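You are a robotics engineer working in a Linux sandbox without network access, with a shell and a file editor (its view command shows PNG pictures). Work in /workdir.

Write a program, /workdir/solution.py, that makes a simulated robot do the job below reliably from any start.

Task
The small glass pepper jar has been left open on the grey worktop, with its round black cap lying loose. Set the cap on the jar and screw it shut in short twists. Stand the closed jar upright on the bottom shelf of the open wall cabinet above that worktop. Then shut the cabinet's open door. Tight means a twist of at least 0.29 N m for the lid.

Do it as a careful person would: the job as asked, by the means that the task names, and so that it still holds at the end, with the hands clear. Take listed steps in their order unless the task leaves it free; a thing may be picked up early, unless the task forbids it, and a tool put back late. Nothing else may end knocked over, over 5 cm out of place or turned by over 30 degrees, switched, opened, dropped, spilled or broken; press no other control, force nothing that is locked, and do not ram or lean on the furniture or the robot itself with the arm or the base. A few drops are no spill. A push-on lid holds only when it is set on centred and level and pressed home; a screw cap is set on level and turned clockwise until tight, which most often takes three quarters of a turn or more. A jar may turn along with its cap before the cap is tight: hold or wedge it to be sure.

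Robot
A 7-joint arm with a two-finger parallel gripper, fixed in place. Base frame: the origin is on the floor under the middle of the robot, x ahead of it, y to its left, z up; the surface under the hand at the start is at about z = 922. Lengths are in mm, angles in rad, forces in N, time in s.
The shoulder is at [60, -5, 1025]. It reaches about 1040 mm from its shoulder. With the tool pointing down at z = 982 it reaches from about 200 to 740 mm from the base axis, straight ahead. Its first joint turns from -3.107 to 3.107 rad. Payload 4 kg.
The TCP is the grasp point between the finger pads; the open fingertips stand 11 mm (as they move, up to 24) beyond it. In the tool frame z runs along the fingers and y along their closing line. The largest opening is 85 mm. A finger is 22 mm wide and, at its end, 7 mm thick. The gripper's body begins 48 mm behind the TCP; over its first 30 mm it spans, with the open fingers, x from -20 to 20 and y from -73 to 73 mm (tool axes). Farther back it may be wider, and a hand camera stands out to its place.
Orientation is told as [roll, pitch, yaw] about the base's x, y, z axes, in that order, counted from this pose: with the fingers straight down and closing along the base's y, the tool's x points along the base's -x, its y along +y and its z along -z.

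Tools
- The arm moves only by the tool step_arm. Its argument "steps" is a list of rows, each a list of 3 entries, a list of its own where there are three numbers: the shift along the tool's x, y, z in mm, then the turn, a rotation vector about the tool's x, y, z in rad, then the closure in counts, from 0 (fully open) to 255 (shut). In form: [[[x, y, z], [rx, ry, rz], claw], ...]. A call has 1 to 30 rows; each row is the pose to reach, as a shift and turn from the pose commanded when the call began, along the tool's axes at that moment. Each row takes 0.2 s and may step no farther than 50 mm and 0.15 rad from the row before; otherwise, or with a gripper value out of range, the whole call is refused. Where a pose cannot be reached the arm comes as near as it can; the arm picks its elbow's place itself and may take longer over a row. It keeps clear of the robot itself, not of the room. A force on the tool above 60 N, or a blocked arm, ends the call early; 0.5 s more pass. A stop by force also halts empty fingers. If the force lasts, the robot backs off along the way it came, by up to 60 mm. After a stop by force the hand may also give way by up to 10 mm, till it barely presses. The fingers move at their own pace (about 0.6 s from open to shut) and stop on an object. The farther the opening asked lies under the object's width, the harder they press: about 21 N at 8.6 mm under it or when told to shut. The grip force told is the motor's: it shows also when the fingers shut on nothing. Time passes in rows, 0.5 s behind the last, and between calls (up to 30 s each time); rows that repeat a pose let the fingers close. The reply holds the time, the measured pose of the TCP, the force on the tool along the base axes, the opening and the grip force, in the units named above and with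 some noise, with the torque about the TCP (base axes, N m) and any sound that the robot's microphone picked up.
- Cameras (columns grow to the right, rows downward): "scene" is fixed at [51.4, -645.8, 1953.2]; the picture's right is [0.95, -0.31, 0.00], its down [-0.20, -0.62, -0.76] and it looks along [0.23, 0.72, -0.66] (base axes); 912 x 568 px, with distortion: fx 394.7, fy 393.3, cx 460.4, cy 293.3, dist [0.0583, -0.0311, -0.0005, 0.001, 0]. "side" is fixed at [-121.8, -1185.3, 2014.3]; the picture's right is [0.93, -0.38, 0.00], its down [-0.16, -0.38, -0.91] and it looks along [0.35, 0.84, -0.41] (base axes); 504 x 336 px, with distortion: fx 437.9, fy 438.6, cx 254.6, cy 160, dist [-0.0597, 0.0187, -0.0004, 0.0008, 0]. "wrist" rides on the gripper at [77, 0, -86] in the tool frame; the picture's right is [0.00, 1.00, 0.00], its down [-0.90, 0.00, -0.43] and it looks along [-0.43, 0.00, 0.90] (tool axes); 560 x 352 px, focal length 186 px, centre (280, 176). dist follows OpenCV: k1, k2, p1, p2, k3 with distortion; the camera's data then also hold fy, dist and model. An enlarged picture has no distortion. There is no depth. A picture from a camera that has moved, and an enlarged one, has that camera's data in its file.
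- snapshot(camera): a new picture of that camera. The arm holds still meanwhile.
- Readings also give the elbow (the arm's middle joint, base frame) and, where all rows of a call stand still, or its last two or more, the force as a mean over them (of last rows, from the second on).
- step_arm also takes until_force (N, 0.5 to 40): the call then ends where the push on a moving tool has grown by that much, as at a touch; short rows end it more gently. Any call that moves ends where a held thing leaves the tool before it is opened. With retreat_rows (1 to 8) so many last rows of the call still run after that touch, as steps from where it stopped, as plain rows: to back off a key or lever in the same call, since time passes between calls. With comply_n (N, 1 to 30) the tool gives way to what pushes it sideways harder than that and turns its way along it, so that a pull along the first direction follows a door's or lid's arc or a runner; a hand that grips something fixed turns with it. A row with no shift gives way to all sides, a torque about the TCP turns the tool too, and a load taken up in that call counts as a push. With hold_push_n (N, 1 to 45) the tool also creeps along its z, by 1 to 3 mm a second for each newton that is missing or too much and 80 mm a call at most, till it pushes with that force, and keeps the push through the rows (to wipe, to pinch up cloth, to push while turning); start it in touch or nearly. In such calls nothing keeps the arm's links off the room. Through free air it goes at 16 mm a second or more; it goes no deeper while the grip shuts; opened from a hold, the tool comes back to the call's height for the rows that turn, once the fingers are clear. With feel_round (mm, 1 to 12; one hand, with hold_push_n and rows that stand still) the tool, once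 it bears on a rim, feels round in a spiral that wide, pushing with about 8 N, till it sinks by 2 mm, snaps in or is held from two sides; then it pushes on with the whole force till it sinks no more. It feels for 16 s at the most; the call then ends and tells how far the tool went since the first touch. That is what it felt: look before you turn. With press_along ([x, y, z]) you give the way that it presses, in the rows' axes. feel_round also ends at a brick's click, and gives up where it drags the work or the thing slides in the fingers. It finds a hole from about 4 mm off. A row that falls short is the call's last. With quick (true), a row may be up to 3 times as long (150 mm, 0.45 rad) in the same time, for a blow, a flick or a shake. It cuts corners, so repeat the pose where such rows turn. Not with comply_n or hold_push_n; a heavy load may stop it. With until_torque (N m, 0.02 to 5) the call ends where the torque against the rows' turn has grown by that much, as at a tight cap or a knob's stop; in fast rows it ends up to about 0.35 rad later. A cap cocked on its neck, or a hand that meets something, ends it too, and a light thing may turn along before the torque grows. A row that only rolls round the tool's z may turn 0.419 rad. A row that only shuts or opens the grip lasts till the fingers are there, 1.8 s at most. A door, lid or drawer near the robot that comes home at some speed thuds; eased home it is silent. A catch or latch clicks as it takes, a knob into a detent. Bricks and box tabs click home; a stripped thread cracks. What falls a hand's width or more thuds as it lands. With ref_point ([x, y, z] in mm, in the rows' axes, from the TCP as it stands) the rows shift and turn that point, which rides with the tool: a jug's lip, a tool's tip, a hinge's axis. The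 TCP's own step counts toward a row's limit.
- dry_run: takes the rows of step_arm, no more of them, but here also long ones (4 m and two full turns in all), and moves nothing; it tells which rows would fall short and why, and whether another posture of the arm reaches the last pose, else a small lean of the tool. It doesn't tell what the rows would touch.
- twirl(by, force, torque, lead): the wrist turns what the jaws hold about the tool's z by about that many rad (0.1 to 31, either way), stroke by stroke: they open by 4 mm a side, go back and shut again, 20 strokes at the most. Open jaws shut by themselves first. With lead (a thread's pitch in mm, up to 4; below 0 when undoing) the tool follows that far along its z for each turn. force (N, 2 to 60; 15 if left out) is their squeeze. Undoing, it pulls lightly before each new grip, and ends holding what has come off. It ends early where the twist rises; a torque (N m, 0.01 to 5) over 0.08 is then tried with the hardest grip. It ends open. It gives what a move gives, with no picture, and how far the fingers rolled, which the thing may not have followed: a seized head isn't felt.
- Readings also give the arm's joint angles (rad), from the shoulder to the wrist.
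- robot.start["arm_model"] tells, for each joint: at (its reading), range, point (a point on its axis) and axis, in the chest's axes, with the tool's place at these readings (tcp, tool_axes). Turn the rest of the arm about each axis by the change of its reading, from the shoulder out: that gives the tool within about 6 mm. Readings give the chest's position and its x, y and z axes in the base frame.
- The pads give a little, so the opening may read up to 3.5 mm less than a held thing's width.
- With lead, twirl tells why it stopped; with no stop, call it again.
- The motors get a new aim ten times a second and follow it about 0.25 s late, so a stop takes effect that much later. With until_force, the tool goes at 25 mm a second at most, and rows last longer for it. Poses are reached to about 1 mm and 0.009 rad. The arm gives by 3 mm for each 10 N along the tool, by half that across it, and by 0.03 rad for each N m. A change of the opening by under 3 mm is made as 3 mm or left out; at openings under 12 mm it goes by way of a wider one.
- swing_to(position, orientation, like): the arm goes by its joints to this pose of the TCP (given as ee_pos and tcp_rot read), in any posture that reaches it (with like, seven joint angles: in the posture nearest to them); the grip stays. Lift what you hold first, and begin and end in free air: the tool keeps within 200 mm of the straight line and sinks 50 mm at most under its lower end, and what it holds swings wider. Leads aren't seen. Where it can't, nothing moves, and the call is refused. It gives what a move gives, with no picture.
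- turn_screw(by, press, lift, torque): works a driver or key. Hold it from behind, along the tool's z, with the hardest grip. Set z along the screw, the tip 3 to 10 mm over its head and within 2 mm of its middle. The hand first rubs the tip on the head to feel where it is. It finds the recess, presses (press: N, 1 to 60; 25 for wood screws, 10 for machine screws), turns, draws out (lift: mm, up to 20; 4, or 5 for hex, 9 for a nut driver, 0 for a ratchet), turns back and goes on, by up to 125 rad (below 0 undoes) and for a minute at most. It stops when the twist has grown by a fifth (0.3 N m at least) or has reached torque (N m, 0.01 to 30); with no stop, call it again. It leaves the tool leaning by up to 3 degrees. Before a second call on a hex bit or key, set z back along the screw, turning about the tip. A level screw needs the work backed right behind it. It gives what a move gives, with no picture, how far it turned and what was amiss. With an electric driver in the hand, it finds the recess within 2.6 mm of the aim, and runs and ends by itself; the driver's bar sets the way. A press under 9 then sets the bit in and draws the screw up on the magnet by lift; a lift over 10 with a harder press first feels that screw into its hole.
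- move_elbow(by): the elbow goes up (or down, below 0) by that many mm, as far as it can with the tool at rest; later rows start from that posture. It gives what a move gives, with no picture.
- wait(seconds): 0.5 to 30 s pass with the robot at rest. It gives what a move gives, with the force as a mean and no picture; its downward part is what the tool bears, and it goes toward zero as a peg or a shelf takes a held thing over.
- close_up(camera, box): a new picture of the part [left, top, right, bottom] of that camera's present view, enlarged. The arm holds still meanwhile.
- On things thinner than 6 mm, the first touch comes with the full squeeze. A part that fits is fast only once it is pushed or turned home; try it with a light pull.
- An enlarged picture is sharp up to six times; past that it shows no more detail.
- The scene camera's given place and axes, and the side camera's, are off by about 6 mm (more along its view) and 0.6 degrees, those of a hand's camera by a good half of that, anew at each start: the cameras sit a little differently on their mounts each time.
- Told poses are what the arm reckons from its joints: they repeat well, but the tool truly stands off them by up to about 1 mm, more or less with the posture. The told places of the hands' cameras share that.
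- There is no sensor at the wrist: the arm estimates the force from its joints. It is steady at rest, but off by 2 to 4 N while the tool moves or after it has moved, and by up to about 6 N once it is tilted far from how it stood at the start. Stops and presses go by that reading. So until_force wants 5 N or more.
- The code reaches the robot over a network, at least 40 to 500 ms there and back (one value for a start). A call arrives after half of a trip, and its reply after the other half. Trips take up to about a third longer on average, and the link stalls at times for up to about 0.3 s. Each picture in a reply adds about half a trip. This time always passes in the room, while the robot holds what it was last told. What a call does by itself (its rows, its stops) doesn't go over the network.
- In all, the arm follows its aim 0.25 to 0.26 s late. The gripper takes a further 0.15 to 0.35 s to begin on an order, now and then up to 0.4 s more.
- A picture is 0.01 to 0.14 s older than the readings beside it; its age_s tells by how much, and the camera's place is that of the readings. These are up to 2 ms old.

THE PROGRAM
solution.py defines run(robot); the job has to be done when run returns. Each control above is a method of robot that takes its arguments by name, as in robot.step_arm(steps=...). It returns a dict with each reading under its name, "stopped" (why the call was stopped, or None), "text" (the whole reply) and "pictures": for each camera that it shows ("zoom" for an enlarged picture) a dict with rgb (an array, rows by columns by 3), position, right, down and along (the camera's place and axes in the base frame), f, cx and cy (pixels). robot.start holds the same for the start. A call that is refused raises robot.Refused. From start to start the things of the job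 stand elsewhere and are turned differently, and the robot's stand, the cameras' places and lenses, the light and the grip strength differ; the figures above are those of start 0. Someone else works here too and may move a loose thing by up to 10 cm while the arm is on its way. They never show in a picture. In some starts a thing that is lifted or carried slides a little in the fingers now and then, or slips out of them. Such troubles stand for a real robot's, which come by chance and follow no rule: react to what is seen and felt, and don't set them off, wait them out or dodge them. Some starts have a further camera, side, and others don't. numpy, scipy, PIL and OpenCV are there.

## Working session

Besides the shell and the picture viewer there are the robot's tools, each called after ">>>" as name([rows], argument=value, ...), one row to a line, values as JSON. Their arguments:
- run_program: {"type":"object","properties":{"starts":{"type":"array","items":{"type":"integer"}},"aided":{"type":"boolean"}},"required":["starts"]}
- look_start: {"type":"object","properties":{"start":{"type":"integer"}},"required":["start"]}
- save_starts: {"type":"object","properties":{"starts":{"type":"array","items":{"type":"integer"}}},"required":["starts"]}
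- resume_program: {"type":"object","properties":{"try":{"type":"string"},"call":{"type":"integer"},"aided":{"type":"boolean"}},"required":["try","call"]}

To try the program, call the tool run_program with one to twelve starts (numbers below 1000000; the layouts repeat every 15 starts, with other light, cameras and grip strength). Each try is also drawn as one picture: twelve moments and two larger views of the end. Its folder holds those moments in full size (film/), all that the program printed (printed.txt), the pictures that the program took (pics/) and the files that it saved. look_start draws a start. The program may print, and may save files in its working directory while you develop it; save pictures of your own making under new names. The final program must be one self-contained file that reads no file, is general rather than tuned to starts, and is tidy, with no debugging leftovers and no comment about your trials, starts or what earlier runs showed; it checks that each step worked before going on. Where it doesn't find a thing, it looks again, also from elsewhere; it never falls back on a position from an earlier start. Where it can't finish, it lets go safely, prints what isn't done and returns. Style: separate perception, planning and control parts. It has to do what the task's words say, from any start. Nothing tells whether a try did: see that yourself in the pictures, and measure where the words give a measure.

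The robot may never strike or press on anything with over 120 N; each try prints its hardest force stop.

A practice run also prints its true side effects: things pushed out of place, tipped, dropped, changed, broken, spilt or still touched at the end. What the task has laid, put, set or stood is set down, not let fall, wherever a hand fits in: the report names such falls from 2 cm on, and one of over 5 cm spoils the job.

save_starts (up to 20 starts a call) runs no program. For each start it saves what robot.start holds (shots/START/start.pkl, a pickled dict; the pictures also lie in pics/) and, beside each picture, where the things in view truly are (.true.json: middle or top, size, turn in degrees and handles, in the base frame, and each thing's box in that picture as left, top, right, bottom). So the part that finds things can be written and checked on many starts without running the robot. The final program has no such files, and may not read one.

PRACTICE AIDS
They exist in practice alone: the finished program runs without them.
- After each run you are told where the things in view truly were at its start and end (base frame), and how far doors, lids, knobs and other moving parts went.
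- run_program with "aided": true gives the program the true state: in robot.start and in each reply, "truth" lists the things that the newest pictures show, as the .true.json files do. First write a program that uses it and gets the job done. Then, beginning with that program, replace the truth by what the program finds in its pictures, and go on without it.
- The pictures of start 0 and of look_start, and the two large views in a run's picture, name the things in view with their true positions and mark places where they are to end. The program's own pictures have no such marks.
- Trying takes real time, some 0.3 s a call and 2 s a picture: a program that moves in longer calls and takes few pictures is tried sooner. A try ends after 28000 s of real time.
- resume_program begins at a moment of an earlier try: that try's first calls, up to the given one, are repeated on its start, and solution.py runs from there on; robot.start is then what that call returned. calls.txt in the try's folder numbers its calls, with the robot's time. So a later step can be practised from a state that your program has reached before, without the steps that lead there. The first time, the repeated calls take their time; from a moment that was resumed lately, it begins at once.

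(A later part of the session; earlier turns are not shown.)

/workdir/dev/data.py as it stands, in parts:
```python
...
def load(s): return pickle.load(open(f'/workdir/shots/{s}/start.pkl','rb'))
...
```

```bash
cd /workdir && cat src/p2_planning.py
```

```text
# ======================================================================================
# Planning
# ======================================================================================

# Boxes (x0, x1, y0, y1, z0, z1) in the kitchen frame.
FURNITURE = np.array([
    [WORKTOP_FRONT, 300, WORKTOP_RIGHT, WORKTOP_LEFT, 0, WORKTOP_Z],
    [280, 400, -1500, 1200, 0, 2400],                    # wall
    [-450, 300, 8, 800, 0, 940],                         # range
    [-370, 300, 170, 800, 0, 990],                       # what lies on it
    [-100, 300, 170, 800, 0, 1240],
    [190, 300, 8, 800, 0, 1170],                         # its back panel
    [110, 300, -1100, -760, 0, 1210],                    # far corner of the worktop
    [-2000, 300, -2000, 2000, 0, 905],                   # all that stands on the floor
    [20, 300, -556, 0, CABINET_Z, SHELF_Z],              # bottom shelf
    [190, 300, -556, 0, SHELF_Z, 1540],                  # crockery at its back
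    [20, 300, -556, 0, 1630, DOOR_TOP],                  # upper shelves
    [0, 300, -18, 0, CABINET_Z, DOOR_TOP],               # left side
    [0, 300, -1120, -556, CABINET_Z, DOOR_TOP],          # right half
    [-38, 0, -605, -575, 1425, 1560],                    # its handle
    [-10, 300, 0, 800, 1650, DOOR_TOP],                  # cabinet over the range
], float)

# Boxes in the coordinates of door_points: the leaf and its handle.
DOOR = np.array([[0, DOOR_WIDTH, -DOOR_THICKNESS, 0, CABINET_Z, DOOR_TOP],
                 [505, 530, 0, 40, 1422, 1555]], float)

# Boxes in the base frame: the robot's camera mast, its head, and the unseen room behind.
STAND = np.array([[-60, -15, 135, 175, 700, 1520],
                  [-65, 35, 105, 190, 1520, 1600],
                  [-2000, -350, -2000, 2000, 0, 2400]], float)

# Spheres (x, y, z, radius) in the tool frame that cover the hand and the open fingers.
HAND = np.array([[0, 0, -255, 50], [0, 0, -205, 50], [0, 0, -160, 52], [0, 0, -118, 48],
                 [0, 0, -82, 42], [60, 25, -165, 36], [60, -25, -165, 36], [77, 0, -95, 32],
                 [-42, 0, -110, 22], [0, 48, -62, 30], [0, -48, -62, 30]], float)
FINGERS = np.array([[0, 52, -25, 20], [0, -52, -25, 20], [0, 47, 0, 16], [0, -47, 0, 16]], float)


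def box_distance(points, boxes):
    """Distance from each point to the nearest box, below zero inside one."""
    gap = np.maximum(boxes[:, 0::2] - points[..., None, :], points[..., None, :] - boxes[:, 1::2])
    return (np.linalg.norm(np.maximum(gap, 0), axis=-1) + np.minimum(gap.max(-1), 0)).min(-1)


class Kinematics:
    """The arm's chain of joints. All methods take an array of postures, one to a row."""

    def __init__(self, start):
        model, chest = start["arm_model"], np.array(start["chest position"])
        self.zero, self.limits = np.array(model["at"]), np.array(model["range"])
        self.points = np.array(model["point"]) + chest
        self.axes = np.array(model["axis"]) / np.linalg.norm(model["axis"], axis=1)[:, None]
        self.tcp = np.array(model["tcp"]) + chest
        self.tool = Rotation.from_matrix(np.array(model["tool_axes"]).T).as_matrix()
        self.shoulder = np.array([*self.points[0, :2], self.points[1, 2]])

    def forward(self, q):
        """The tool's place and orientation, and a point and the axis of each joint."""
        rot, shift = np.tile(np.eye(3), (len(q), 1, 1)), np.zeros((len(q), 3))
        points, axes = [], []
        for i, (point, axis) in enumerate(zip(self.points, self.axes)):
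            points.append(rot @ point + shift)
            axes.append(rot @ axis)
            rot = rot @ turn(np.outer(q[:, i] - self.zero[i], axis))
            shift = points[-1] - rot @ point
        return rot @ self.tcp + shift, rot @ self.tool, np.stack(points, 1), np.stack(axes, 1)

    def pose(self, posture):
        pos, rot, _, _ = self.forward(posture[None])
        return Pose(pos[0], rot[0])

    def solve(self, q, pose, rounds):
        """Bring postures to a pose by the least joint motion; also tells which got there."""
        for _ in range(rounds):
            pos, rot, points, axes = self.forward(q)
            spin = Rotation.from_matrix(pose.rot @ rot.transpose(0, 2, 1)).as_rotvec()
            error = np.hstack([(pose.pos - pos) / 1000, spin])
            jacobian = np.concatenate([np.cross(axes, pos[:, None] - points) / 1000, axes], 2)
            normal = jacobian.transpose(0, 2, 1) @ jacobian + 1e-5 * np.eye(6)
            change = (jacobian @ np.linalg.solve(normal, error[..., None]))[..., 0]
            q = q + change / np.maximum(1, np.abs(change).max(1, keepdims=True) / 0.4)
        return q, np.linalg.norm(error, axis=1) < 2e-3

    def freedom(self, q):
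        """How far the joints are from their limits, and the elbow from being stretched out."""
        ends = np.minimum(q - self.limits[:, 0], self.limits[:, 1] - q).min(1)
        return np.minimum(ends, q[:, 3] - 0.25)


class Planner:
    """Chooses postures and routes that keep the arm clear of the room."""

    def __init__(self, kinematics, kitchen):
        self.arm, self.kitchen = kinematics, kitchen
        self.random = np.random.default_rng(0)
        self.worktop_empty = False

    def clearance(self, q, door=None, things=None):
        """Least gap of the links and of the hand.

        At work, things lists (place, radius, height) of what is to be kept clear of, and the
        fingers are left out. On the way, the arm stays above all that may stand on the worktop.
        """
        pos, rot, points, _ = self.arm.forward(q)
        shoulder, elbow, wrist = points[:, 1], points[:, 3], points[:, 5]
        links = [shoulder + k * (elbow - shoulder) for k in (0.4, 0.55, 0.7, 0.85, 1.0)]
        links += [elbow + k * (wrist - elbow) for k in (0.2, 0.4, 0.6, 0.8, 1.0)]
        hand = np.vstack([HAND, FINGERS]) if things is None else HAND
        centres = np.concatenate([np.stack(links, 1),
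                                  pos[:, None] + hand[:, :3] @ rot.transpose(0, 2, 1)], 1)
        radii = np.r_[50, 50, 50, 55, 65, 55, 48, 48, 50, 55, hand[:, 3]]
        inside = self.kitchen.from_base(centres)
        door_axes = door_points(self.kitchen.door if door is None else door, np.eye(3))
        gaps = np.minimum(box_distance(inside, FURNITURE), box_distance(centres, STAND))
        gaps = np.minimum(gaps, box_distance(inside @ door_axes.T, DOOR))
        if things is None and not self.worktop_empty:
            gaps = np.minimum(gaps, box_distance(inside, FURNITURE[:1] + [30, 0, 0, -60, 0, 95]))
        for place, radius, height in things or ():
            aside = np.linalg.norm(centres[..., :2] - place[:2], axis=-1) - radius
            above = centres[..., 2] - WORKTOP_Z - height
            gaps = np.minimum(gaps, np.hypot(np.maximum(aside, 0), np.maximum(above, 0)))
        column = np.stack([shoulder - k * UP for k in (0, 70, 140)] + links[:2], 1)
        to_column = np.linalg.norm(centres[:, len(links):, None] - column[:, None], axis=-1).min(-1)
        gaps[:, len(links):] = np.minimum(gaps[:, len(links):], to_column - 75)
        gaps -= radii
        return gaps[:, :len(links)].min(1), gaps[:, len(links):].min(1)

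    def rehearse(self, q, poses, things=(), doors=None):
        """Follow straight lines through the poses as step_arm does, from each posture.

        Gives the least ease on the way (1 is ample room, 0 a collision or a joint's end) and
        the last postures.
        """
        ease = np.ones(len(q))
        for i, goal in enumerate(poses):
            for pose in straight_line(poses[max(i - 1, 0)], goal, 40, 0.2):
                q, reached = self.arm.solve(q, pose, 3)
                links, hand = self.clearance(q, None if doors is None else doors[i], things)
                ease = np.minimum.reduce([ease, links / 50, hand / 8, self.arm.freedom(q) / 0.25,
                                          np.where(reached, 1, -1)])
        return ease, q

    def postures(self, pose, now):
        """A spread of postures that put the tool at the pose."""
        azimuth = bearing(pose.pos - 300 * pose.rot[:, 2] - self.arm.shoulder)
        swivel = np.repeat(np.linspace(-1.6, 1.6, 13), 3)
        seeds = np.zeros((len(swivel), 7))
        seeds[:, 0], seeds[:, 1], seeds[:, 2] = azimuth + swivel, 0.3 + 0.3 * swivel ** 2, swivel
        seeds[:, 3], seeds[:, 5] = 1.6, np.tile([1.2, -1.0, -0.3], 13)
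        q, reached = self.arm.solve(np.vstack([seeds, now]), pose, 25)
        q = (q[reached] + np.pi) % (2 * np.pi) - np.pi
        flipped = q * [1, 1, 1, 1, 1, -1, 1] - np.pi * np.sign(q) * [0, 0, 0, 0, 1, 0, 1]
        q = np.vstack([q, flipped])
        return q[self.arm.freedom(q) > 0]

    def best_posture(self, poses, now, things=(), doors=None):
        """The posture at the first pose from which the others are best followed, and its ease."""
        q = self.postures(poses[0], now)
        if not len(q):
            return None, -1.0
        ease, _ = self.rehearse(q, poses, things, doors)
        awkward = np.abs(q[:, [2, 4, 6]]).sum(1) + 2 * (q[:, 1] < 0)
        best = np.argmax(ease - 0.03 * np.abs(q - now).max(1) - 0.02 * awkward)
        return q[best], float(ease[best])

    def choose(self, options, now, things=(), doors=None):
        """The first list of poses that is followed with ease, else the best, and its posture."""
        best = None, None, 0.1
        for poses in options:
            posture, ease = self.best_posture(poses, now, things, doors)
            if ease > best[2] + 0.05:
                best = poses, posture, ease
            if ease > 0.8:
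                break
        if best[0] is None:
            raise Trouble("the arm cannot get there")
        return best[:2]

    def route(self, start, goal, direct=True):
        """Postures between which the arm can swing by its joints, ending at the goal."""
        ends = np.array([start, goal])
        room_at_ends = np.minimum(*self.clearance(ends))

        def clear(q):
            """Less room is asked near the ends of the way, if they have less themselves."""
            asked = room_at_ends - 3 + 50 * cdist(q[:, :6], ends[:, :6], "chebyshev")
            return np.minimum(*self.clearance(q)) >= np.minimum(asked.min(1), 30)

        def free(a, b):
            return clear(np.linspace(a, b, int(np.abs(b - a).max() / 0.03) + 2)).all()

        if direct and free(start, goal):
            return [goal]
        found = []
        for spread in (0.4, 0.5, 0.6, 0.7, 0.8, 0.6, 0.8, 1.0):
            share = self.random.uniform(-0.2, 1.1, (2000, 1)) + self.random.normal(0, 0.2, (2000, 7))
            nodes = start + np.clip(share, 0, 1) * (goal - start)
            nodes += self.random.normal(0, spread, nodes.shape) * self.random.random((2000, 1))
            nodes = nodes[clear(nodes) & (self.arm.freedom(nodes) > 0.05)]
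            path = self._shortest_path(np.vstack([ends, nodes]), clear, free)
            if path is not None:
                found.append(self._without_detours(path, free) if direct else list(path[1:]))
            if len(found) == 3:
                break
        if not found:
            raise Trouble("no free way for the arm")
        return min(found, key=lambda path: np.abs(np.diff([start] + path, axis=0))[:, :6].sum())

    def _shortest_path(self, nodes, clear, free):
        """From the first node to the second, moving elbow, wrist and tool as little as can be."""
        pos, _, points, _ = self.arm.forward(nodes)
        marks = np.hstack([pos / 2, points[:, 3], points[:, 5], 150 * nodes])
        lengths = cdist(marks, marks)
        nearest = np.argsort(lengths, axis=1)[:, 1:11]
        linked = np.zeros(lengths.shape, bool)
        for column in nearest.T:
            linked[np.arange(len(nodes)), column] = clear((nodes + nodes[column]) / 2)
        linked[:2] = lengths[:2] < 300
        lengths *= linked | linked.T
        for _ in range(100):
            _, before = dijkstra(csr_matrix(lengths), indices=1, return_predecessors=True)
            if before[0] < 0:
                break
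            path = [0]
            while path[-1] != 1:
                path.append(before[path[-1]])
            blocked = [(a, b) for a, b in zip(path, path[1:]) if not free(nodes[a], nodes[b])]
            if not blocked:
                return nodes[path]
            for a, b in blocked:
                lengths[a, b] = lengths[b, a] = 0
        return None

    @staticmethod
    def _without_detours(path, free):
        short, i = [], 0
        while i < len(path) - 1:
            i = next(j for j in range(len(path) - 1, i, -1) if j == i + 1 or free(path[i], path[j]))
            short.append(path[i])
        return short


GRIP_HEIGHT = 62.0
HOVER = 85.0
SHELF_DEPTH = 100.0


def survey_pose(kitchen, y):
    """Where the wrist camera overlooks the worktop around this distance from the hinge."""
    return Pose(kitchen.to_base([-335, y, 1200]), tool_rot(kitchen.yaw, 0.95))


def side_approach(place, azimuth, dip):
    """Three poses that lead to a grip on a standing jar: from above, before it, at it."""
    grip = Pose(at_height(place, WORKTOP_Z + GRIP_HEIGHT), tool_rot(azimuth, dip))
    before = shifted(grip, -75 * heading(azimuth) + 25 * UP)
    return [shifted(before, 95 * UP), before, grip]


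def working_room(planner, places, cap):
    """How well a jar at these places can be capped from above: a gap in mm, below 0 if not."""
    inside = planner.kitchen.from_base(np.c_[places, np.zeros(len(places))])
    reach = np.linalg.norm(places - planner.arm.shoulder[:2], axis=1)
    gaps = [reach - 460, 585 - reach, inside[:, 0] - WORKTOP_FRONT - 50, -110 - inside[:, 0],
            -150 - inside[:, 1], np.linalg.norm(places - cap, axis=1) - 105]
    return np.min(gaps, axis=0)


def work_spots(planner, jar, cap):
    """Places for capping the jar, first those that it gets to by a short way past the cap."""
    grid = np.mgrid[WORKTOP_FRONT:0:15, -800:-100:15].reshape(2, -1).T
    spots = planner.kitchen.to_base(np.c_[grid, np.zeros(len(grid))])[:, :2]
    room = working_room(planner, spots, cap)
    way = spots - jar
    length = np.linalg.norm(way, axis=1)
    share = np.clip(way @ (cap - jar) / np.maximum(length, 1) ** 2, 0, 1)
    passing = np.linalg.norm(jar + share[:, None] * way - cap, axis=1)
    grazing = np.maximum(min(70, np.linalg.norm(cap - jar) - 1) - passing, 0)
    cost = length + 20 * grazing - 4 * np.minimum(room, 30)
    return spots[room > 8][np.argsort(cost[room > 8])]


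def carry_options(planner, jar, spots):
    """Ways to take the jar by its side and bring it to one of the spots."""
    radial = bearing(jar - planner.arm.shoulder[:2])
    for spot in spots[:12:4]:
        swing = bearing(spot - planner.arm.shoulder[:2]) - radial
        for dip in (0.7, 0.5, 0.3):
            for aside in (0, -0.4, 0.4):
                yield (side_approach(jar, radial + aside, dip)
                       + side_approach(spot, radial + aside + swing, dip)[::-1])


def shelving_options(planner, jar):
    """Ways to take the closed jar by its side and stand it on the shelf."""
    kitchen = planner.kitchen
    shoulder = planner.arm.shoulder[:2]
    for aside in (0, 0.3, -0.3, 0.6, -0.6, 0.8, -0.8):
        for dip in (0.2, 0.15):
            approach = side_approach(jar, bearing(jar - shoulder) + aside, dip)
            stand = Pose(kitchen.to_base([SHELF_DEPTH, -290, SHELF_Z + GRIP_HEIGHT]),
                         tool_rot(kitchen.yaw, dip))
            over = shifted(stand, 25 * UP)
            before = shifted(over, -170 * heading(kitchen.yaw))
            yield approach + [shifted(approach[-1], 60 * UP), before, over, stand]


def hooking_poses(neck, azimuth, depth):
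    """Poses that hook the low edge of the tilted cap over the neck and then level the cap.

    The neck nests in the cap's skirt, which centres the light jar. The cap's mouth lies this
    deep beyond the TCP.
    """
    ahead_above_tilt = [(4, 8, .2), (4, 3, .2), (4, .7, .2), (4, .7, .2), (2, .7, .2), (0, .7, .2),
                        (-2, .7, .2), (-3.5, .5, .2), (-3.5, -.5, .2), (-3.5, -2, .2),
                        (-3.5, -2.5, .16), (-3.5, -3, .11), (-3, -4, .06), (-2.5, -4.5, .02),
                        (-1.5, -5, 0), (0, -6, 0)]
    poses = []
    for ahead, above, tilt in ahead_above_tilt:
        rot = tool_rot(azimuth, np.pi / 2 + tilt)
        mouth = at_height(neck, WORKTOP_Z + JAR_HEIGHT + above) + ahead * heading(azimuth)
        poses.append(Pose(mouth - depth * rot[:, 2], rot))
    return poses


def door_pose(kitchen, angle, gap, reach=420.0, lean=0.3):
    """Fingers up, their tips this far off the door's outer face, just over its lower edge."""
    along, out, _ = door_points(angle, np.eye(3))
    shut = 1 - min(angle / (np.pi / 2), 1)
    z = UP - (0.1 + (lean - 0.1) * shut) * out + 0.3 * shut * along
    z /= np.linalg.norm(z)
    x = out - (out @ z) * z
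    x /= np.linalg.norm(x)
    corner = door_points(angle, [reach + 50 * shut ** 3, gap, CABINET_Z + 30])
    return Pose(kitchen.to_base(corner + 11 * x - 22 * z),
                kitchen.rot @ np.column_stack([x, np.cross(z, x), z]))
```

```bash
cd /workdir && cat src/p3_control.py src/p4_job.py
```

```text
# ======================================================================================
# Control
# ======================================================================================

OPEN, WIDE_OF_CAP, SHUT = 0, 75, 255
TOUCH = 6.0


class Hand:
    """The robot's controls, in terms of poses in the base frame."""

    def __init__(self, robot):
        self.robot, self.reading, self.claw = robot, robot.start, OPEN
        self.aim = self.pose

    @property
    def pose(self):
        rot = Rotation.from_euler("xyz", self.reading["tcp_rot"]).as_matrix() @ TOOL_AT_ZERO
        return Pose(np.array(self.reading["ee_pos"], float), rot)

    @property
    def posture(self):
        return np.array(self.reading["joint angles"], float)

    @property
    def width(self):
        return self.reading["gripper_width"]

    @property
    def force(self):
        return np.array(self.reading["ft_force"], float)

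    def step(self, rows, **options):
        """Run rows of (shift, turn) in the tool's axes. Tells whether an asked stop came."""
        steps = [[list(map(float, shift)), list(map(float, spin)), self.claw] for shift, spin in rows]
        self.reading = self.robot.step_arm(steps=steps, **options)
        why = self.reading["stopped"]
        shift, spin = rows[-1]
        aim = Pose(self.aim.pos + self.aim.rot @ shift, self.aim.rot @ turn(spin))
        trust = 1.0 if why or np.linalg.norm(self.pose.pos - aim.pos) > 2.5 else 0.2
        self.aim = between(aim, self.pose, trust)
        if why and "as was asked" not in why:
            raise Trouble(why)
        return bool(why)

    def through(self, poses, **options):
        here = self.aim
        return self.step([(here.rot.T @ (pose.pos - here.pos), turn_between(here.rot, pose.rot))
                          for pose in poses], **options)

    def move(self, goal, pace=45.0):
        """Go straight to a pose, starting and ending gently. The pace is in mm a row."""
        here = self.aim
        shift, spin = goal.pos - here.pos, turn_between(here.rot, goal.rot)
        count = int(1.5 * max(np.linalg.norm(shift) / pace, np.linalg.norm(spin) / 0.14)) + 1
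        share = np.arange(1, count + 1) / count
        poses = [between(here, goal, k ** 2 * (3 - 2 * k)) for k in share]
        for first in range(0, count, 30):
            self.through(poses[first:first + 30])

    def settle(self, goal):
        """Go to a pose and correct what is left of the error."""
        self.move(goal)
        for _ in range(3):
            if (np.linalg.norm(self.aim.pos - goal.pos) < 0.3
                    and np.linalg.norm(turn_between(self.aim.rot, goal.rot)) < 0.005):
                break
            self.move(goal)

    def feel(self, shift, force=TOUCH, pace=3.0):
        """Go slowly by a shift until something is touched. Tells whether it was."""
        here = self.aim
        pace = max(pace, np.linalg.norm(shift) / 29)
        return self.through(straight_line(here, shifted(here, shift), pace, 1), until_force=force)

    def grip(self, claw):
        self.claw = claw
        self.step([(np.zeros(3), np.zeros(3))] * 2)

    def holds(self, radius):
        return abs(self.width - (2 * radius - 0.5)) < 3.0

    def swing(self, posture, pose):
        angles = Rotation.from_matrix(pose.rot @ TOOL_AT_ZERO).as_euler("xyz")
        self.reading = self.robot.swing_to(position=pose.pos.tolist(), orientation=angles.tolist(),
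                                           like=posture.tolist())
        self.aim = between(pose, self.pose, 0.3)
        if self.reading["stopped"] or np.linalg.norm(self.pose.pos - pose.pos) > 15:
            raise Trouble(self.reading["stopped"] or "a swing fell short")


TIGHT = 0.29


class Job:
    """The steps of the job. Each raises Trouble if it finds that it did not work."""

    def __init__(self, robot):
        self.hand, self.eyes = Hand(robot), Eyes(robot)
        self.arm = Kinematics(robot.start)
        self.kitchen = self.eyes.find_kitchen()
        self.planner = Planner(self.arm, self.kitchen)
        self.jar = self.cap = None

    # ---- getting about

    def swing(self, goal):
        """Take the empty hand to a posture along a free route."""
        for attempt in range(4):
            try:
                for waypoint in self.planner.route(self.hand.posture, goal, direct=attempt == 0):
                    start = self.hand.posture
                    count = int(np.abs((waypoint - start) * [1, 1, 1, 1, 1, 1, 0.5]).max()) + 1
                    for posture in np.linspace(start, waypoint, count + 1)[1:]:
                        self.hand.swing(posture, self.arm.pose(posture))
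                return
            except self.hand.robot.Refused:
                continue
        raise Trouble("the arm refused every route")

    def begin(self, options, things=(), doors=None):
        """Choose one of these lists of poses and go to its first pose."""
        poses, posture = self.planner.choose(options, self.hand.posture, things, doors)
        self.swing(posture)
        return poses

    def radial(self, place):
        return bearing(place - self.arm.shoulder[:2])

    # ---- the jar

    def survey(self):
        self.begin([[survey_pose(self.kitchen, -430)]])
        self.jar, self.cap = self.eyes.scan()

    def take_jar(self, approach):
        hand = self.hand
        hand.move(approach[1])
        seen = self.eyes.locate_jar(self.jar)
        shift = at_height(seen - self.jar, 0)
        self.jar = seen
        hand.move(shifted(approach[2], shift), 20)
        hand.grip(SHUT)
        if not hand.holds(JAR_RADIUS):
            raise Trouble("the jar is not in the fingers")

    def bring_jar(self):
        hand = self.hand
        spots = work_spots(self.planner, self.jar, self.cap)
        poses = self.begin(carry_options(self.planner, self.jar, spots), [(self.cap, CAP_RADIUS, CAP_HEIGHT)])
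        self.take_jar(poses[:3])
        hand.move(shifted(hand.pose, 7 * UP), 5)
        hand.move(shifted(poses[3], 7 * UP), 20)
        if not hand.feel(-16 * UP, pace=1.5):
            raise Trouble("the jar did not touch the worktop")
        self.jar = hand.pose.pos[:2]
        hand.grip(OPEN)
        hand.move(poses[4], 25)
        hand.move(poses[5])

    # ---- the cap

    def take_cap(self):
        hand = self.hand
        top = WORKTOP_Z + CAP_HEIGHT
        rim = WORKTOP_Z + JAR_HEIGHT
        azimuth = self.radial(self.cap)
        options = [[top_down(self.cap, top + HOVER + 30, azimuth + aside),
                    top_down(self.cap, top + 6, azimuth + aside)] for aside in (0, 0.7, -0.7, 1.4, -1.4)]
        poses = self.begin(options, [(self.jar, JAR_RADIUS, JAR_HEIGHT)])
        azimuth = bearing(poses[0].rot[:, 0])
        for height, aside in ((HOVER + 30, 0), (HOVER, 1.5), (HOVER, -1.5), (45, 0)):
            hand.move(top_down(self.cap, top + height, azimuth + aside))
            self.cap = self.eyes.locate_cap(self.cap)
        hand.claw = WIDE_OF_CAP
        hand.settle(top_down(self.cap, top + 6, azimuth))
        hand.grip(SHUT)
        if not hand.holds(CAP_RADIUS):
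            raise Trouble("the cap is not in the fingers")
        hand.move(top_down(self.cap, rim + 65, azimuth), 30)

    def set_cap_on(self):
        hand = self.hand
        rim = WORKTOP_Z + JAR_HEIGHT
        azimuth = self.radial(self.jar) + 0.5
        hand.move(top_down(self.jar, rim + HOVER, azimuth), 30)
        self.jar = self.eyes.locate_neck(self.jar, hand.pose)
        poses = hooking_poses(self.jar, azimuth, 24)
        hand.settle(poses[0])
        if not (hand.through(poses[1:], until_force=10) or hand.feel(-12 * UP, pace=2)):
            raise Trouble("the cap did not touch the jar")
        if hand.pose.pos[2] > rim + 17:
            raise Trouble("the cap does not sit on the neck")

    def spin_cap_down(self):
        hand = self.hand
        azimuth = self.radial(self.jar) + 0.55
        for stroke in range(4):
            if stroke:
                hand.settle(top_down(self.jar, height, azimuth))
                hand.grip(SHUT)
            hand.step([(np.zeros(3), [0, 0, 0.14 * max(k, 0)]) for k in range(-1, 9)], hold_push_n=10)
            height = hand.pose.pos[2] - (0 if stroke else 2)
            hand.claw = WIDE_OF_CAP
            hand.step([(np.zeros(3), np.zeros(3))] * 2)
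            hand.move(top_down(self.jar, height, azimuth))
        hand.claw = OPEN
        hand.move(top_down(self.jar, WORKTOP_Z + JAR_HEIGHT + HOVER, azimuth))

    def twist(self, push):
        """One short twist with the palm; gives the torque readings along it."""
        hand, torques = self.hand, []
        for _ in range(10):
            deeper = np.clip((push - hand.force[2]) * 0.3, -2, 3) if push else 0
            upright = hand.pose.rot.T @ np.cross(hand.pose.rot[:, 2], -UP)
            hand.step([([0, 0, deeper], 0.5 * upright + [0, 0, 0.12])])
            torques.append((hand.reading["moment"][2], hand.force[2]))
        return np.array(torques)

    def tighten_cap(self):
        hand = self.hand
        self.jar = self.eyes.locate_closed(self.jar)
        above = top_down(self.jar, WORKTOP_Z + CLOSED_HEIGHT - PALM_DEPTH + 8, self.radial(self.jar) + 0.6)
        hand.settle(above)
        idle = self.twist(0)[:, 0]
        for _ in range(2):
            hand.settle(above)
            if not hand.feel(-14 * UP):
                raise Trouble("the palm did not touch the cap")
            hand.step([(np.zeros(3), np.zeros(3))] * 5, hold_push_n=40)
            readings = self.twist(54)
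            print("torque", np.round(readings.T, 2), idle, readings[2:, 0].mean() - idle[2:].mean())
            hand.step([([0, 0, -9.0 * k], np.zeros(3)) for k in range(1, 6)])
            self.eyes.locate_closed(self.jar)
        hand.move(top_down(self.jar, WORKTOP_Z + JAR_HEIGHT + HOVER, self.radial(self.jar)))

    # ---- the cabinet

    def shelve_jar(self):
        hand = self.hand
        poses = self.begin(shelving_options(self.planner, self.jar))
        self.take_jar(poses[:3])
        for pose in poses[3:6]:
            hand.move(pose, 30)
            self.eyes.peek()
        if not hand.feel(-40 * UP, pace=2):
            raise Trouble("the jar did not touch the shelf")
        hand.grip(OPEN)
        hand.move(shifted(hand.pose, -90 * heading(self.kitchen.yaw)), 25)
        self.eyes.peek()
        hand.move(shifted(poses[4], -20 * heading(self.kitchen.yaw)))
        self.eyes.peek()
        self.planner.worktop_empty = True

    def shut_door(self):
        hand, kitchen = self.hand, self.kitchen
        angles = list(np.linspace(kitchen.door, 0, 10))
        shapes = [(reach, lean) for reach in (420, 390) for lean in (0.3, 0.5)]
        options = [[door_pose(kitchen, kitchen.door, 50, *shape)]
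                   + [door_pose(kitchen, angle, 0, *shape) for angle in angles] for shape in shapes]
        hand.grip(SHUT)
        poses = self.begin(options, doors=angles[:1] + angles)
        shape = shapes[[option is poses for option in options].index(True)]
        hand.move(poses[1], 15)
        for a, b in zip(angles, angles[1:]):
            hand.through([door_pose(kitchen, angle, 0, *shape) for angle in np.linspace(a, max(b, 0.06), 5)[1:]])
        self.eyes.peek()
        for force in (10, 15, 15):
            hand.feel(kitchen.rot @ [45, 0, 0], force, 2)
            print("door", kitchen.from_base(hand.pose.pos) - kitchen.from_base(poses[-1].pos), hand.force, hand.reading["text"].split("|")[-1])
            self.eyes.peek()
        hand.move(door_pose(kitchen, 0, 90, *shape))
        self.eyes.peek()


def run(robot):
    job = Job(robot)
    job.survey()
    if working_room(job.planner, job.jar[None], job.cap)[0] < 0:
        job.bring_jar()
    job.take_cap()
    job.set_cap_on()
    job.spin_cap_down()
    job.tighten_cap()
    job.shelve_jar()
    job.shut_door()
```

```bash
cd /workdir && cat dev/truth_eyes.py dev/aid.py dev/x2.py dev/lib.py dev/data.py dev/logs.py dev/mont.py
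```

```text
class Eyes:
    def __init__(s,robot): s.r=robot; s.shots=[]
    def find_kitchen(s):
        d=s.r.truth['near wall cabinet left door']; p=np.array(d['pivot']); v=p[:2]-np.array(d['centre'][:2])
        return Kitchen(p[0],p[1],round((np.arctan2(v[1],v[0])-np.arctan2(9,277))/np.pi*36)*np.pi/36)
    def where(s,n): return np.array(s.r.truth[n]['centre'][:2])
    def peek(s): return s.r.snapshot(camera='wrist')['pictures']['wrist']
    def zoom(s,p,r):
        c=s.peek(); d=p-c['position']; z=d@c['along']; u=c['f']*(d@c['right'])/z+c['cx']; v=c['f']*(d@c['down'])/z+c['cy']; h=c['f']*r/z
        if 0<u<560 and 0<v<352: s.r.close_up(camera='wrist',box=[int(max(u-h,0)),int(max(v-h,0)),int(min(u+h,560)),int(min(v+h,352))])
    def scan(s): s.peek(); return s.where('spice jar'),s.where('lid')
    def locate_jar(s,g): s.zoom(at_height(g,972),85); return s.where('spice jar')
    def locate_cap(s,g): s.zoom(at_height(g,931),45); return s.where('lid')
    def locate_neck(s,g,pose): s.zoom(at_height(g,1000),60); return s.where('spice jar')+s.where('lid')*0
    def locate_closed(s,g): s.zoom(at_height(g,1010),50); return s.where('spice jar')


# ---------------- development only
import json, traceback
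np.set_printoptions(suppress=True,precision=2,linewidth=200)
class Spy:
    def __init__(s,robot):
        s._r=robot; s.start=robot.start; s.Refused=robot.Refused; s.n=0; s.truth={}; s.log=open('log.txt','w'); s.keep(robot.start)
    def keep(s,r):
        for t in r.get('truth',[]) or []: s.truth[t['name']]=t
    def __getattr__(s,name):
        def call(**k):
            import inspect
            who='/'.join([f.function for f in inspect.stack()[1:6] if f.function not in('step','through','run','<listcomp>','<module>')][:3][::-1])
            s.n+=1
            try: r=getattr(s._r,name)(**k)
            except s.Refused as e:
                print(s.n,who,name,'REFUSED',e,file=s.log,flush=True); raise
            s.keep(r)
            if 'ee_pos' in r:
                extra=[x for x in r['text'].split('\n') if x.split(':')[0] not in ('clock','ee_pos','tcp_rot','ft_force','moment','gripper_width','grip_force','joint angles','elbow',"joints allow a turn about the tool's z of",'chest position','chest axes')]
                print(s.n,who,'t',r['clock'],'p',r['ee_pos'],'F',r['ft_force'],'M',r['moment'],'w',r['gripper_width'],r['grip_force'],'q',np.array(r['joint angles']),('want %s'%np.array(k['like'])) if 'like' in k else '',' '.join(extra)[:110],file=s.log,flush=True)
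            else:
                T={t['name']:t for t in r.get('truth',[]) or []}
                print(s.n,who,name,k.get('camera'),*[(n,T[n]['centre'],T[n]['yaw'],T[n]['tilt']) for n in ('spice jar','lid') if n in T],T.get('near wall cabinet left door',{}).get('now',''),file=s.log,flush=True)
            return r
        return call
_run=run
def run(robot):
    try: _run(Spy(robot))
    except Exception: print(traceback.format_exc()[-700:])
def _run(robot):
    job=Job(robot); h=job.hand
    def tr():
        robot.snapshot(camera='wrist'); j=robot.truth['spice jar']; return np.array(j['centre'][:2]),j['yaw'],j['tilt']
    j=np.array(robot.truth['spice jar']['centre'][:2]); az=job.radial(j)
    job.begin([[top_down(j,1090,az+0.5)]])
    def tw(push,sign,n=10):
        T=[]
        for _ in range(n):
            deeper=np.clip((push-h.force[2])*0.3,-2,3) if push else 0
            up=h.pose.rot.T@np.cross(h.pose.rot[:,2],-UP)
            h.step([([0,0,deeper],0.5*up+[0,0,0.1*sign])]); T.append([h.reading['moment'][2],*h.force])
        return np.array(T)
    h.settle(top_down(j,982,az+0.5))
    for sign in (1,-1):
        T=tw(0,sign); print('idle',sign,T[:,0],T[2:].mean(0))
    h.feel(-14*UP); h.step([(np.zeros(3),np.zeros(3))]*6,hold_push_n=44); h.step([([0,0,4],np.zeros(3))])
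    for sign in (1,-1,1,-1):
        T=tw(55,sign); print('load',sign,T[:,0],T[2:].mean(0),tr())
    h.step([([0,0,-9.0*k],np.zeros(3)) for k in range(1,6)]); h.move(shifted(h.pose,80*UP))
import sys; sys.path.insert(0,'/workdir/dev')
import glob,time
for _f in sorted(glob.glob('/workdir/src/p[0-9]*.py')): exec(compile(open(_f).read(),_f,'exec'))
import data
from mont import mont
np.set_printoptions(suppress=True,precision=2,linewidth=160)
import pickle,json,glob,os,numpy as np
def starts(): return sorted(int(os.path.basename(d)) for d in glob.glob('/workdir/shots/*'))
def load(s): return pickle.load(open(f'/workdir/shots/{s}/start.pkl','rb'))
def truth(s):
    seen={}
    for f in glob.glob(f'/workdir/shots/{s}/pics/*.true.json'):
        for t in json.load(open(f))['things']: seen[t['name']]=t
    return seen
def frame(s):
    d=truth(s)['near wall cabinet left door']; p=np.array(d['pivot']); v=p[:2]-np.array(d['centre'][:2])
    yaw=np.arctan2(v[1],v[0])-np.arctan2(9,277)
    return p[0],p[1],round(yaw/np.pi*36)*np.pi/36
def K2B(fr,P):
    P=np.asarray(P,float); c,s=np.cos(fr[2]),np.sin(fr[2])
    return np.stack([fr[0]+c*P[...,0]-s*P[...,1],fr[1]+s*P[...,0]+c*P[...,1],P[...,2]],-1)
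def B2K(fr,P):
    P=np.asarray(P,float); c,s=np.cos(fr[2]),np.sin(fr[2]); x=P[...,0]-fr[0]; y=P[...,1]-fr[1]
    return np.stack([c*x+s*y,-s*x+c*y,P[...,2]],-1)
def proj(c,P):
    d=np.asarray(P,float)-c['position']; z=d@np.array(c['along']); x=d@np.array(c['right'])/z; y=d@np.array(c['down'])/z
    if 'dist' in c:
        k1,k2,p1,p2,k3=c['dist']; r=x*x+y*y; g=1+r*(k1+r*(k2+r*k3))
        x,y=x*g+2*p1*x*y+p2*(r+2*x*x),y*g+p1*(r+2*y*y)+2*p2*x*y
    return np.stack([c['f']*x+c['cx'],c.get('fy',c['f'])*y+c['cy']],-1)
def ray(c,uv):
    import cv2
    K=np.array([[c['f'],0,c['cx']],[0,c.get('fy',c['f']),c['cy']],[0,0,1]])
    n=cv2.undistortPoints(np.array(uv,float).reshape(-1,1,2),K,np.array(c.get('dist',[0]*5),float)).reshape(-1,2)
    return n[:,:1]*c['right']+n[:,1:]*c['down']+c['along']
def onz(c,uv,z):
    d=ray(c,uv); return c['position']+d*((z-c['position'][2])/d[:,2:])
import re,numpy as np
def parse(run):
    out=[]
    for l in open(f'/workdir/runs/{run}/log.txt'):
        w=l.split(); r={'n':int(w[0]),'who':w[1],'line':l}
        m=re.search(r' q \[([^]]*)\]',l)
        if m: r['q']=np.array(m.group(1).split(),float); r['t']=float(w[3])
        m=re.search(r'want \[([^]]*)\]',l)
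        if m: r['want']=np.array(m.group(1).split(),float)
        for k in 'pFM':
            m=re.search(' '+k+r' \[([^]]*)\]',l)
            if m: r[k]=np.array(m.group(1).split(','),float)
        out.append(r)
    return out
import sys,cv2,numpy as np
def mont(files,out,cols=3,size=(560,352)):
    ims=[]
    for f in files:
        im=cv2.imread(f) if isinstance(f,str) else f
        h,w=im.shape[:2]; s=min(size[0]/w,size[1]/h)
        im=cv2.resize(im,(int(w*s),int(h*s)),interpolation=cv2.INTER_AREA)
        c=np.zeros((size[1],size[0],3),np.uint8); c[:im.shape[0],:im.shape[1]]=im
        if isinstance(f,str): cv2.putText(c,f.split('/')[-1][:-4],(4,16),0,0.55,(0,0,255),1)
        ims.append(c)
    while len(ims)%cols: ims.append(np.zeros_like(ims[0]))
    cv2.imwrite(out,np.vstack([np.hstack(ims[i:i+cols]) for i in range(0,len(ims),cols)]))
if __name__=='__main__':
    mont(sys.argv[2:],'/workdir/work/m.png',int(sys.argv[1]))
```

```bash
cd /workdir && for s in 7 15 22 14; do echo == $s; cat runs/020_start$s/printed.txt | cut -c1-260; done; cat runs/019_start1/printed.txt | cut -c1-250; cat runs/019_start7/printed.txt | cut -c1-250
```

```text
== 7
idle 1 [ 0.1   0.15  0.19  0.07  0.05 -0.01 -0.05 -0.05 -0.04 -0.03] [ 0.02 -0.78  0.32 -0.19]
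idle -1 [-0.04 -0.06 -0.04  0.13  0.12 -0.01  0.08  0.06  0.06  0.06] [ 0.06 -0.6  -0.44  0.19]
load 1 [0.08 0.18 0.27 0.25 0.25 0.28 0.19 0.09 0.17 0.15] [ 0.21 -2.36  1.25 54.34] (array([ 584., -202.]), 84.0, 0)
load -1 [-0.19 -0.15 -0.26 -0.34 -0.12 -0.21 -0.25 -0.19 -0.27 -0.32] [-0.25 -1.62  0.35 54.65] (array([ 584., -202.]), 141.0, 0)
load 1 [0.08 0.12 0.13 0.12 0.19 0.07 0.14 0.12 0.04 0.07] [ 0.11  0.36 -1.07 55.3 ] (array([ 585., -202.]), 84.0, 0)
load -1 [-0.22 -0.19 -0.28 -0.26 -0.21 -0.22 -0.27 -0.28 -0.24 -0.29] [-0.26 -2.05 -0.2  55.16] (array([ 584., -202.]), 141.0, 0)
== 15
idle 1 [0.05 0.11 0.08 0.02 0.06 0.11 0.11 0.1  0.11 0.14] [ 0.09  0.55 -1.06  1.15]
idle -1 [ 0.12  0.13  0.   -0.02  0.02  0.07  0.07  0.1   0.16  0.06] [ 0.06  0.34 -0.95  0.91]
load 1 [0.06 0.29 0.25 0.34 0.3  0.28 0.27 0.22 0.33 0.27] [ 0.28 -2.07 -0.2  54.4 ] (array([620., -54.]), 148.0, 0)
load -1 [-0.26 -0.28 -0.16 -0.21 -0.19 -0.02 -0.05 -0.2  -0.16 -0.09] [-0.14  0.52 -0.9  54.53] (array([623., -55.]), -155.0, 0)
load 1 [0.24 0.22 0.19 0.25 0.28 0.29 0.12 0.25 0.19 0.28] [ 0.23  1.61 -0.81 54.88] (array([622., -53.]), 149.0, 0)
load -1 [-0.09 -0.2  -0.16 -0.06 -0.12 -0.22 -0.15 -0.33 -0.2  -0.16] [-0.17  0.93 -2.26 55.39] (array([623., -55.]), -155.0, 0)
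== 22
idle 1 [0.05 0.06 0.03 0.09 0.   0.05 0.07 0.03 0.08 0.09] [ 0.06  0.   -0.41  0.16]
idle -1 [-0.05  0.02 -0.03  0.02  0.11  0.05  0.03  0.02  0.09 -0.02] [ 0.03 -0.26  0.26  0.38]
load 1 [0.31 0.23 0.25 0.24 0.22 0.24 0.19 0.25 0.29 0.27] [ 0.24 -3.01  1.15 54.15] (array([ 584., -201.]), 85.0, 0)
load -1 [-0.07 -0.12 -0.24 -0.23 -0.08 -0.07 -0.24 -0.15 -0.08 -0.02] [-0.14 -0.65  0.25 54.71] (array([ 585., -202.]), 141.0, 0)
load 1 [0.2  0.26 0.27 0.26 0.3  0.28 0.3  0.13 0.16 0.38] [ 0.26  0.05 -0.5  54.64] (array([ 585., -201.]), 84.0, 0)
load -1 [-0.27 -0.09 -0.27 -0.17 -0.07 -0.1  -0.27 -0.13 -0.07 -0.23] [-0.16 -0.85  0.47 55.12] (array([ 585., -201.]), 141.0, 0)
== 14
idle 1 [ 0.04 -0.07 -0.05 -0.07 -0.05 -0.01 -0.08  0.   -0.06 -0.03] [-0.04 -0.51  0.51 -0.44]
idle -1 [-0.04 -0.1  -0.01  0.01 -0.01 -0.02 -0.03 -0.08  0.02 -0.03] [-0.02 -0.56  0.28 -0.79]
Traceback (most recent call last):
  File "solution.py", line 781, in run
    try: _run(Spy(robot))
         ~~~~^^^^^^^^^^^^
  File "solution.py", line 801, in _run
    T=tw(55,sign); print('load',sign,T[:,0],T[2:].mean(0),tr())
  File "solution.py", line 794, in tw
    h.step([([0,0,deeper],0.5*up+[0,0,0.1*sign])]); T.append([h.reading['moment'][2],*h.force])
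    ~~~~~~^^^^^^^^^^^^^^^^^^^^^^^^^^^^^^^^^^^^^^^^
  File "solution.py", line 493, in step
    raise Trouble(why)
<run_path>.Trouble: stopped in row 1: the arm was blocked (hand on something outside); the commanded pose is now the measured one

torque [[ 0.17  0.23  0.24  0.32  0.57  0.47  0.46  0.46  0.48  0.46]
 [43.3  46.   48.8  49.4  53.3  52.7  52.   54.3  53.7  54.3 ]] [0.21 0.07 0.18 0.21 0.17 0.08 0.18 0.08 0.29 0.33] 0.2425
torque [[ 0.36  0.33  0.21  0.55  0.34  0.44  0.41  0.49  0.4   0.43]
 [40.4  43.4  48.   50.5  51.8  53.7  54.4  52.9  53.3  53.3 ]] [0.21 0.07 0.18 0.21 0.17 0.08 0.18 0.08 0.29 0.33] 0.21875
File "solution.py", line 781, in run
    try: _run(Spy(robot))
         ~~~~^^^^^^^^^^^^
  File "solution.py", line 751, in run
    job.shut_door()
    ~~~~~~~~~~~~~^^
  File "solution.py", line 727, in shut_door
    poses = self.begin(options, doors=angles[:1] + angles)
  File "solution.py", line 589, in begin
    self.swing(posture)
    ~~~~~~~~~~^^^^^^^^^
  File "solution.py", line 580, in swing
    self.hand.swing(posture, self.arm.pose(posture))
    ~~~~~~~~~~~~~~~^^^^^^^^^^^^^^^^^^^^^^^^^^^^^^^^^
  File "solution.py", line 539, in swing
    raise Trouble(self.reading["stopped"] or "a swing fell short")
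<run_path>.Trouble: the arm was blocked; the commanded pose is now the measured one

torque [[ 0.18  0.16  0.15  0.17  0.24  0.24  0.27  0.3   0.27  0.23]
 [41.2  45.1  47.9  49.5  52.6  54.7  53.7  52.5  51.6  55.7 ]] [ 0.15 -0.04 -0.04 -0.13 -0.09 -0.06 -0.08 -0.01 -0.03 -0.13] 0.30500000000000005
torque [[ 0.1   0.3   0.34  0.33  0.28  0.29  0.26  0.2   0.35  0.43]
 [40.7  46.1  50.   49.7  51.   52.4  52.8  53.4  52.9  54.6 ]] [ 0.15 -0.04 -0.04 -0.13 -0.09 -0.06 -0.08 -0.01 -0.03 -0.13] 0.3812500000000001
, in run
    try: _run(Spy(robot))
         ~~~~^^^^^^^^^^^^
  File "solution.py", line 751, in run
    job.shut_door()
    ~~~~~~~~~~~~~^^
  File "solution.py", line 727, in shut_door
    poses = self.begin(options, doors=angles[:1] + angles)
  File "solution.py", line 589, in begin
    self.swing(posture)
    ~~~~~~~~~~^^^^^^^^^
  File "solution.py", line 580, in swing
    self.hand.swing(posture, self.arm.pose(posture))
    ~~~~~~~~~~~~~~~^^^^^^^^^^^^^^^^^^^^^^^^^^^^^^^^^
  File "solution.py", line 539, in swing
    raise Trouble(self.reading["stopped"] or "a swing fell short")
<run_path>.Trouble: the arm was blocked (hand on something outside); the commanded pose is now the measured one
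```

```bash
cd /workdir && python3 - <<'E'
import json,glob
f=sorted(glob.glob('shots/0/pics/*scene*.true.json'))[0]
d=json.load(open(f))
for t in d['things']: print(t)
print({k:v for k,v in d.items() if k!='things'})
E
ls runs/019_start1 runs/019_start1/pics | head -80
```

```text
{'name': 'spice jar', 'centre': [615.0, -54.0, 972.0], 'size': [43.0, 43.0, 100.0], 'yaw': -155.0, 'tilt': 0, 'foot_top_z': [922.0, 1022.0], 'box': [567, 363, 586, 393]}
{'name': 'near wall cabinet left door', 'centre': [448.0, 237.0, 1748.0], 'handles': [[208.0, 278.0, 1488.0]], 'moves': 'turns', 'axis': [0.0, 0.0, -1.0], 'pivot': [725.0, 246.0, 1368.0], 'now': 90.0, 'shut_open': [0.0, 100.0], 'box': [371, -12, 640, 246]}
{'name': 'lid', 'centre': [550.0, -100.0, 931.0], 'size': [39.0, 39.0, 18.0], 'yaw': 0.0, 'tilt': 0, 'foot_top_z': [922.0, 940.0], 'box': [557, 397, 570, 411]}
{'name': 'near base cabinet drawer', 'centre': [612.0, -48.0, 772.0], 'handles': [[405.0, -47.0, 794.0]], 'moves': 'slides', 'axis': [-1.0, 0.0, 0.0], 'now': 0.0, 'shut_open': [0.0, 360.0], 'box': [499, 407, 519, 447]}
{'time_s': 0.0}
runs/019_start1:
calls.txt
film
film.png
log.txt
pics
printed.txt
solution.py

runs/019_start1/pics:
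000_scene.json
000_scene.png
000_side.json
000_side.png
000_wrist.json
000_wrist.png
004_wrist.json
004_wrist.png
009_wrist.json
009_wrist.png
010_zoom.json
010_zoom.png
026_wrist.json
026_wrist.png
027_zoom.json
027_zoom.png
030_wrist.json
030_wrist.png
031_zoom.json
031_zoom.png
035_wrist.json
035_wrist.png
036_zoom.json
036_zoom.png
039_wrist.json
039_wrist.png
040_zoom.json
040_zoom.png
046_wrist.json
046_wrist.png
047_zoom.json
047_zoom.png
077_wrist.json
077_wrist.png
078_zoom.json
078_zoom.png
108_wrist.json
108_wrist.png
109_zoom.json
109_zoom.png
126_wrist.json
126_wrist.png
127_zoom.json
127_zoom.png
136_wrist.json
136_wrist.png
137_zoom.json
137_zoom.png
142_wrist.json
142_wrist.png
144_wrist.json
144_wrist.png
147_wrist.json
147_wrist.png
151_wrist.json
151_wrist.png
153_wrist.json
153_wrist.png
```

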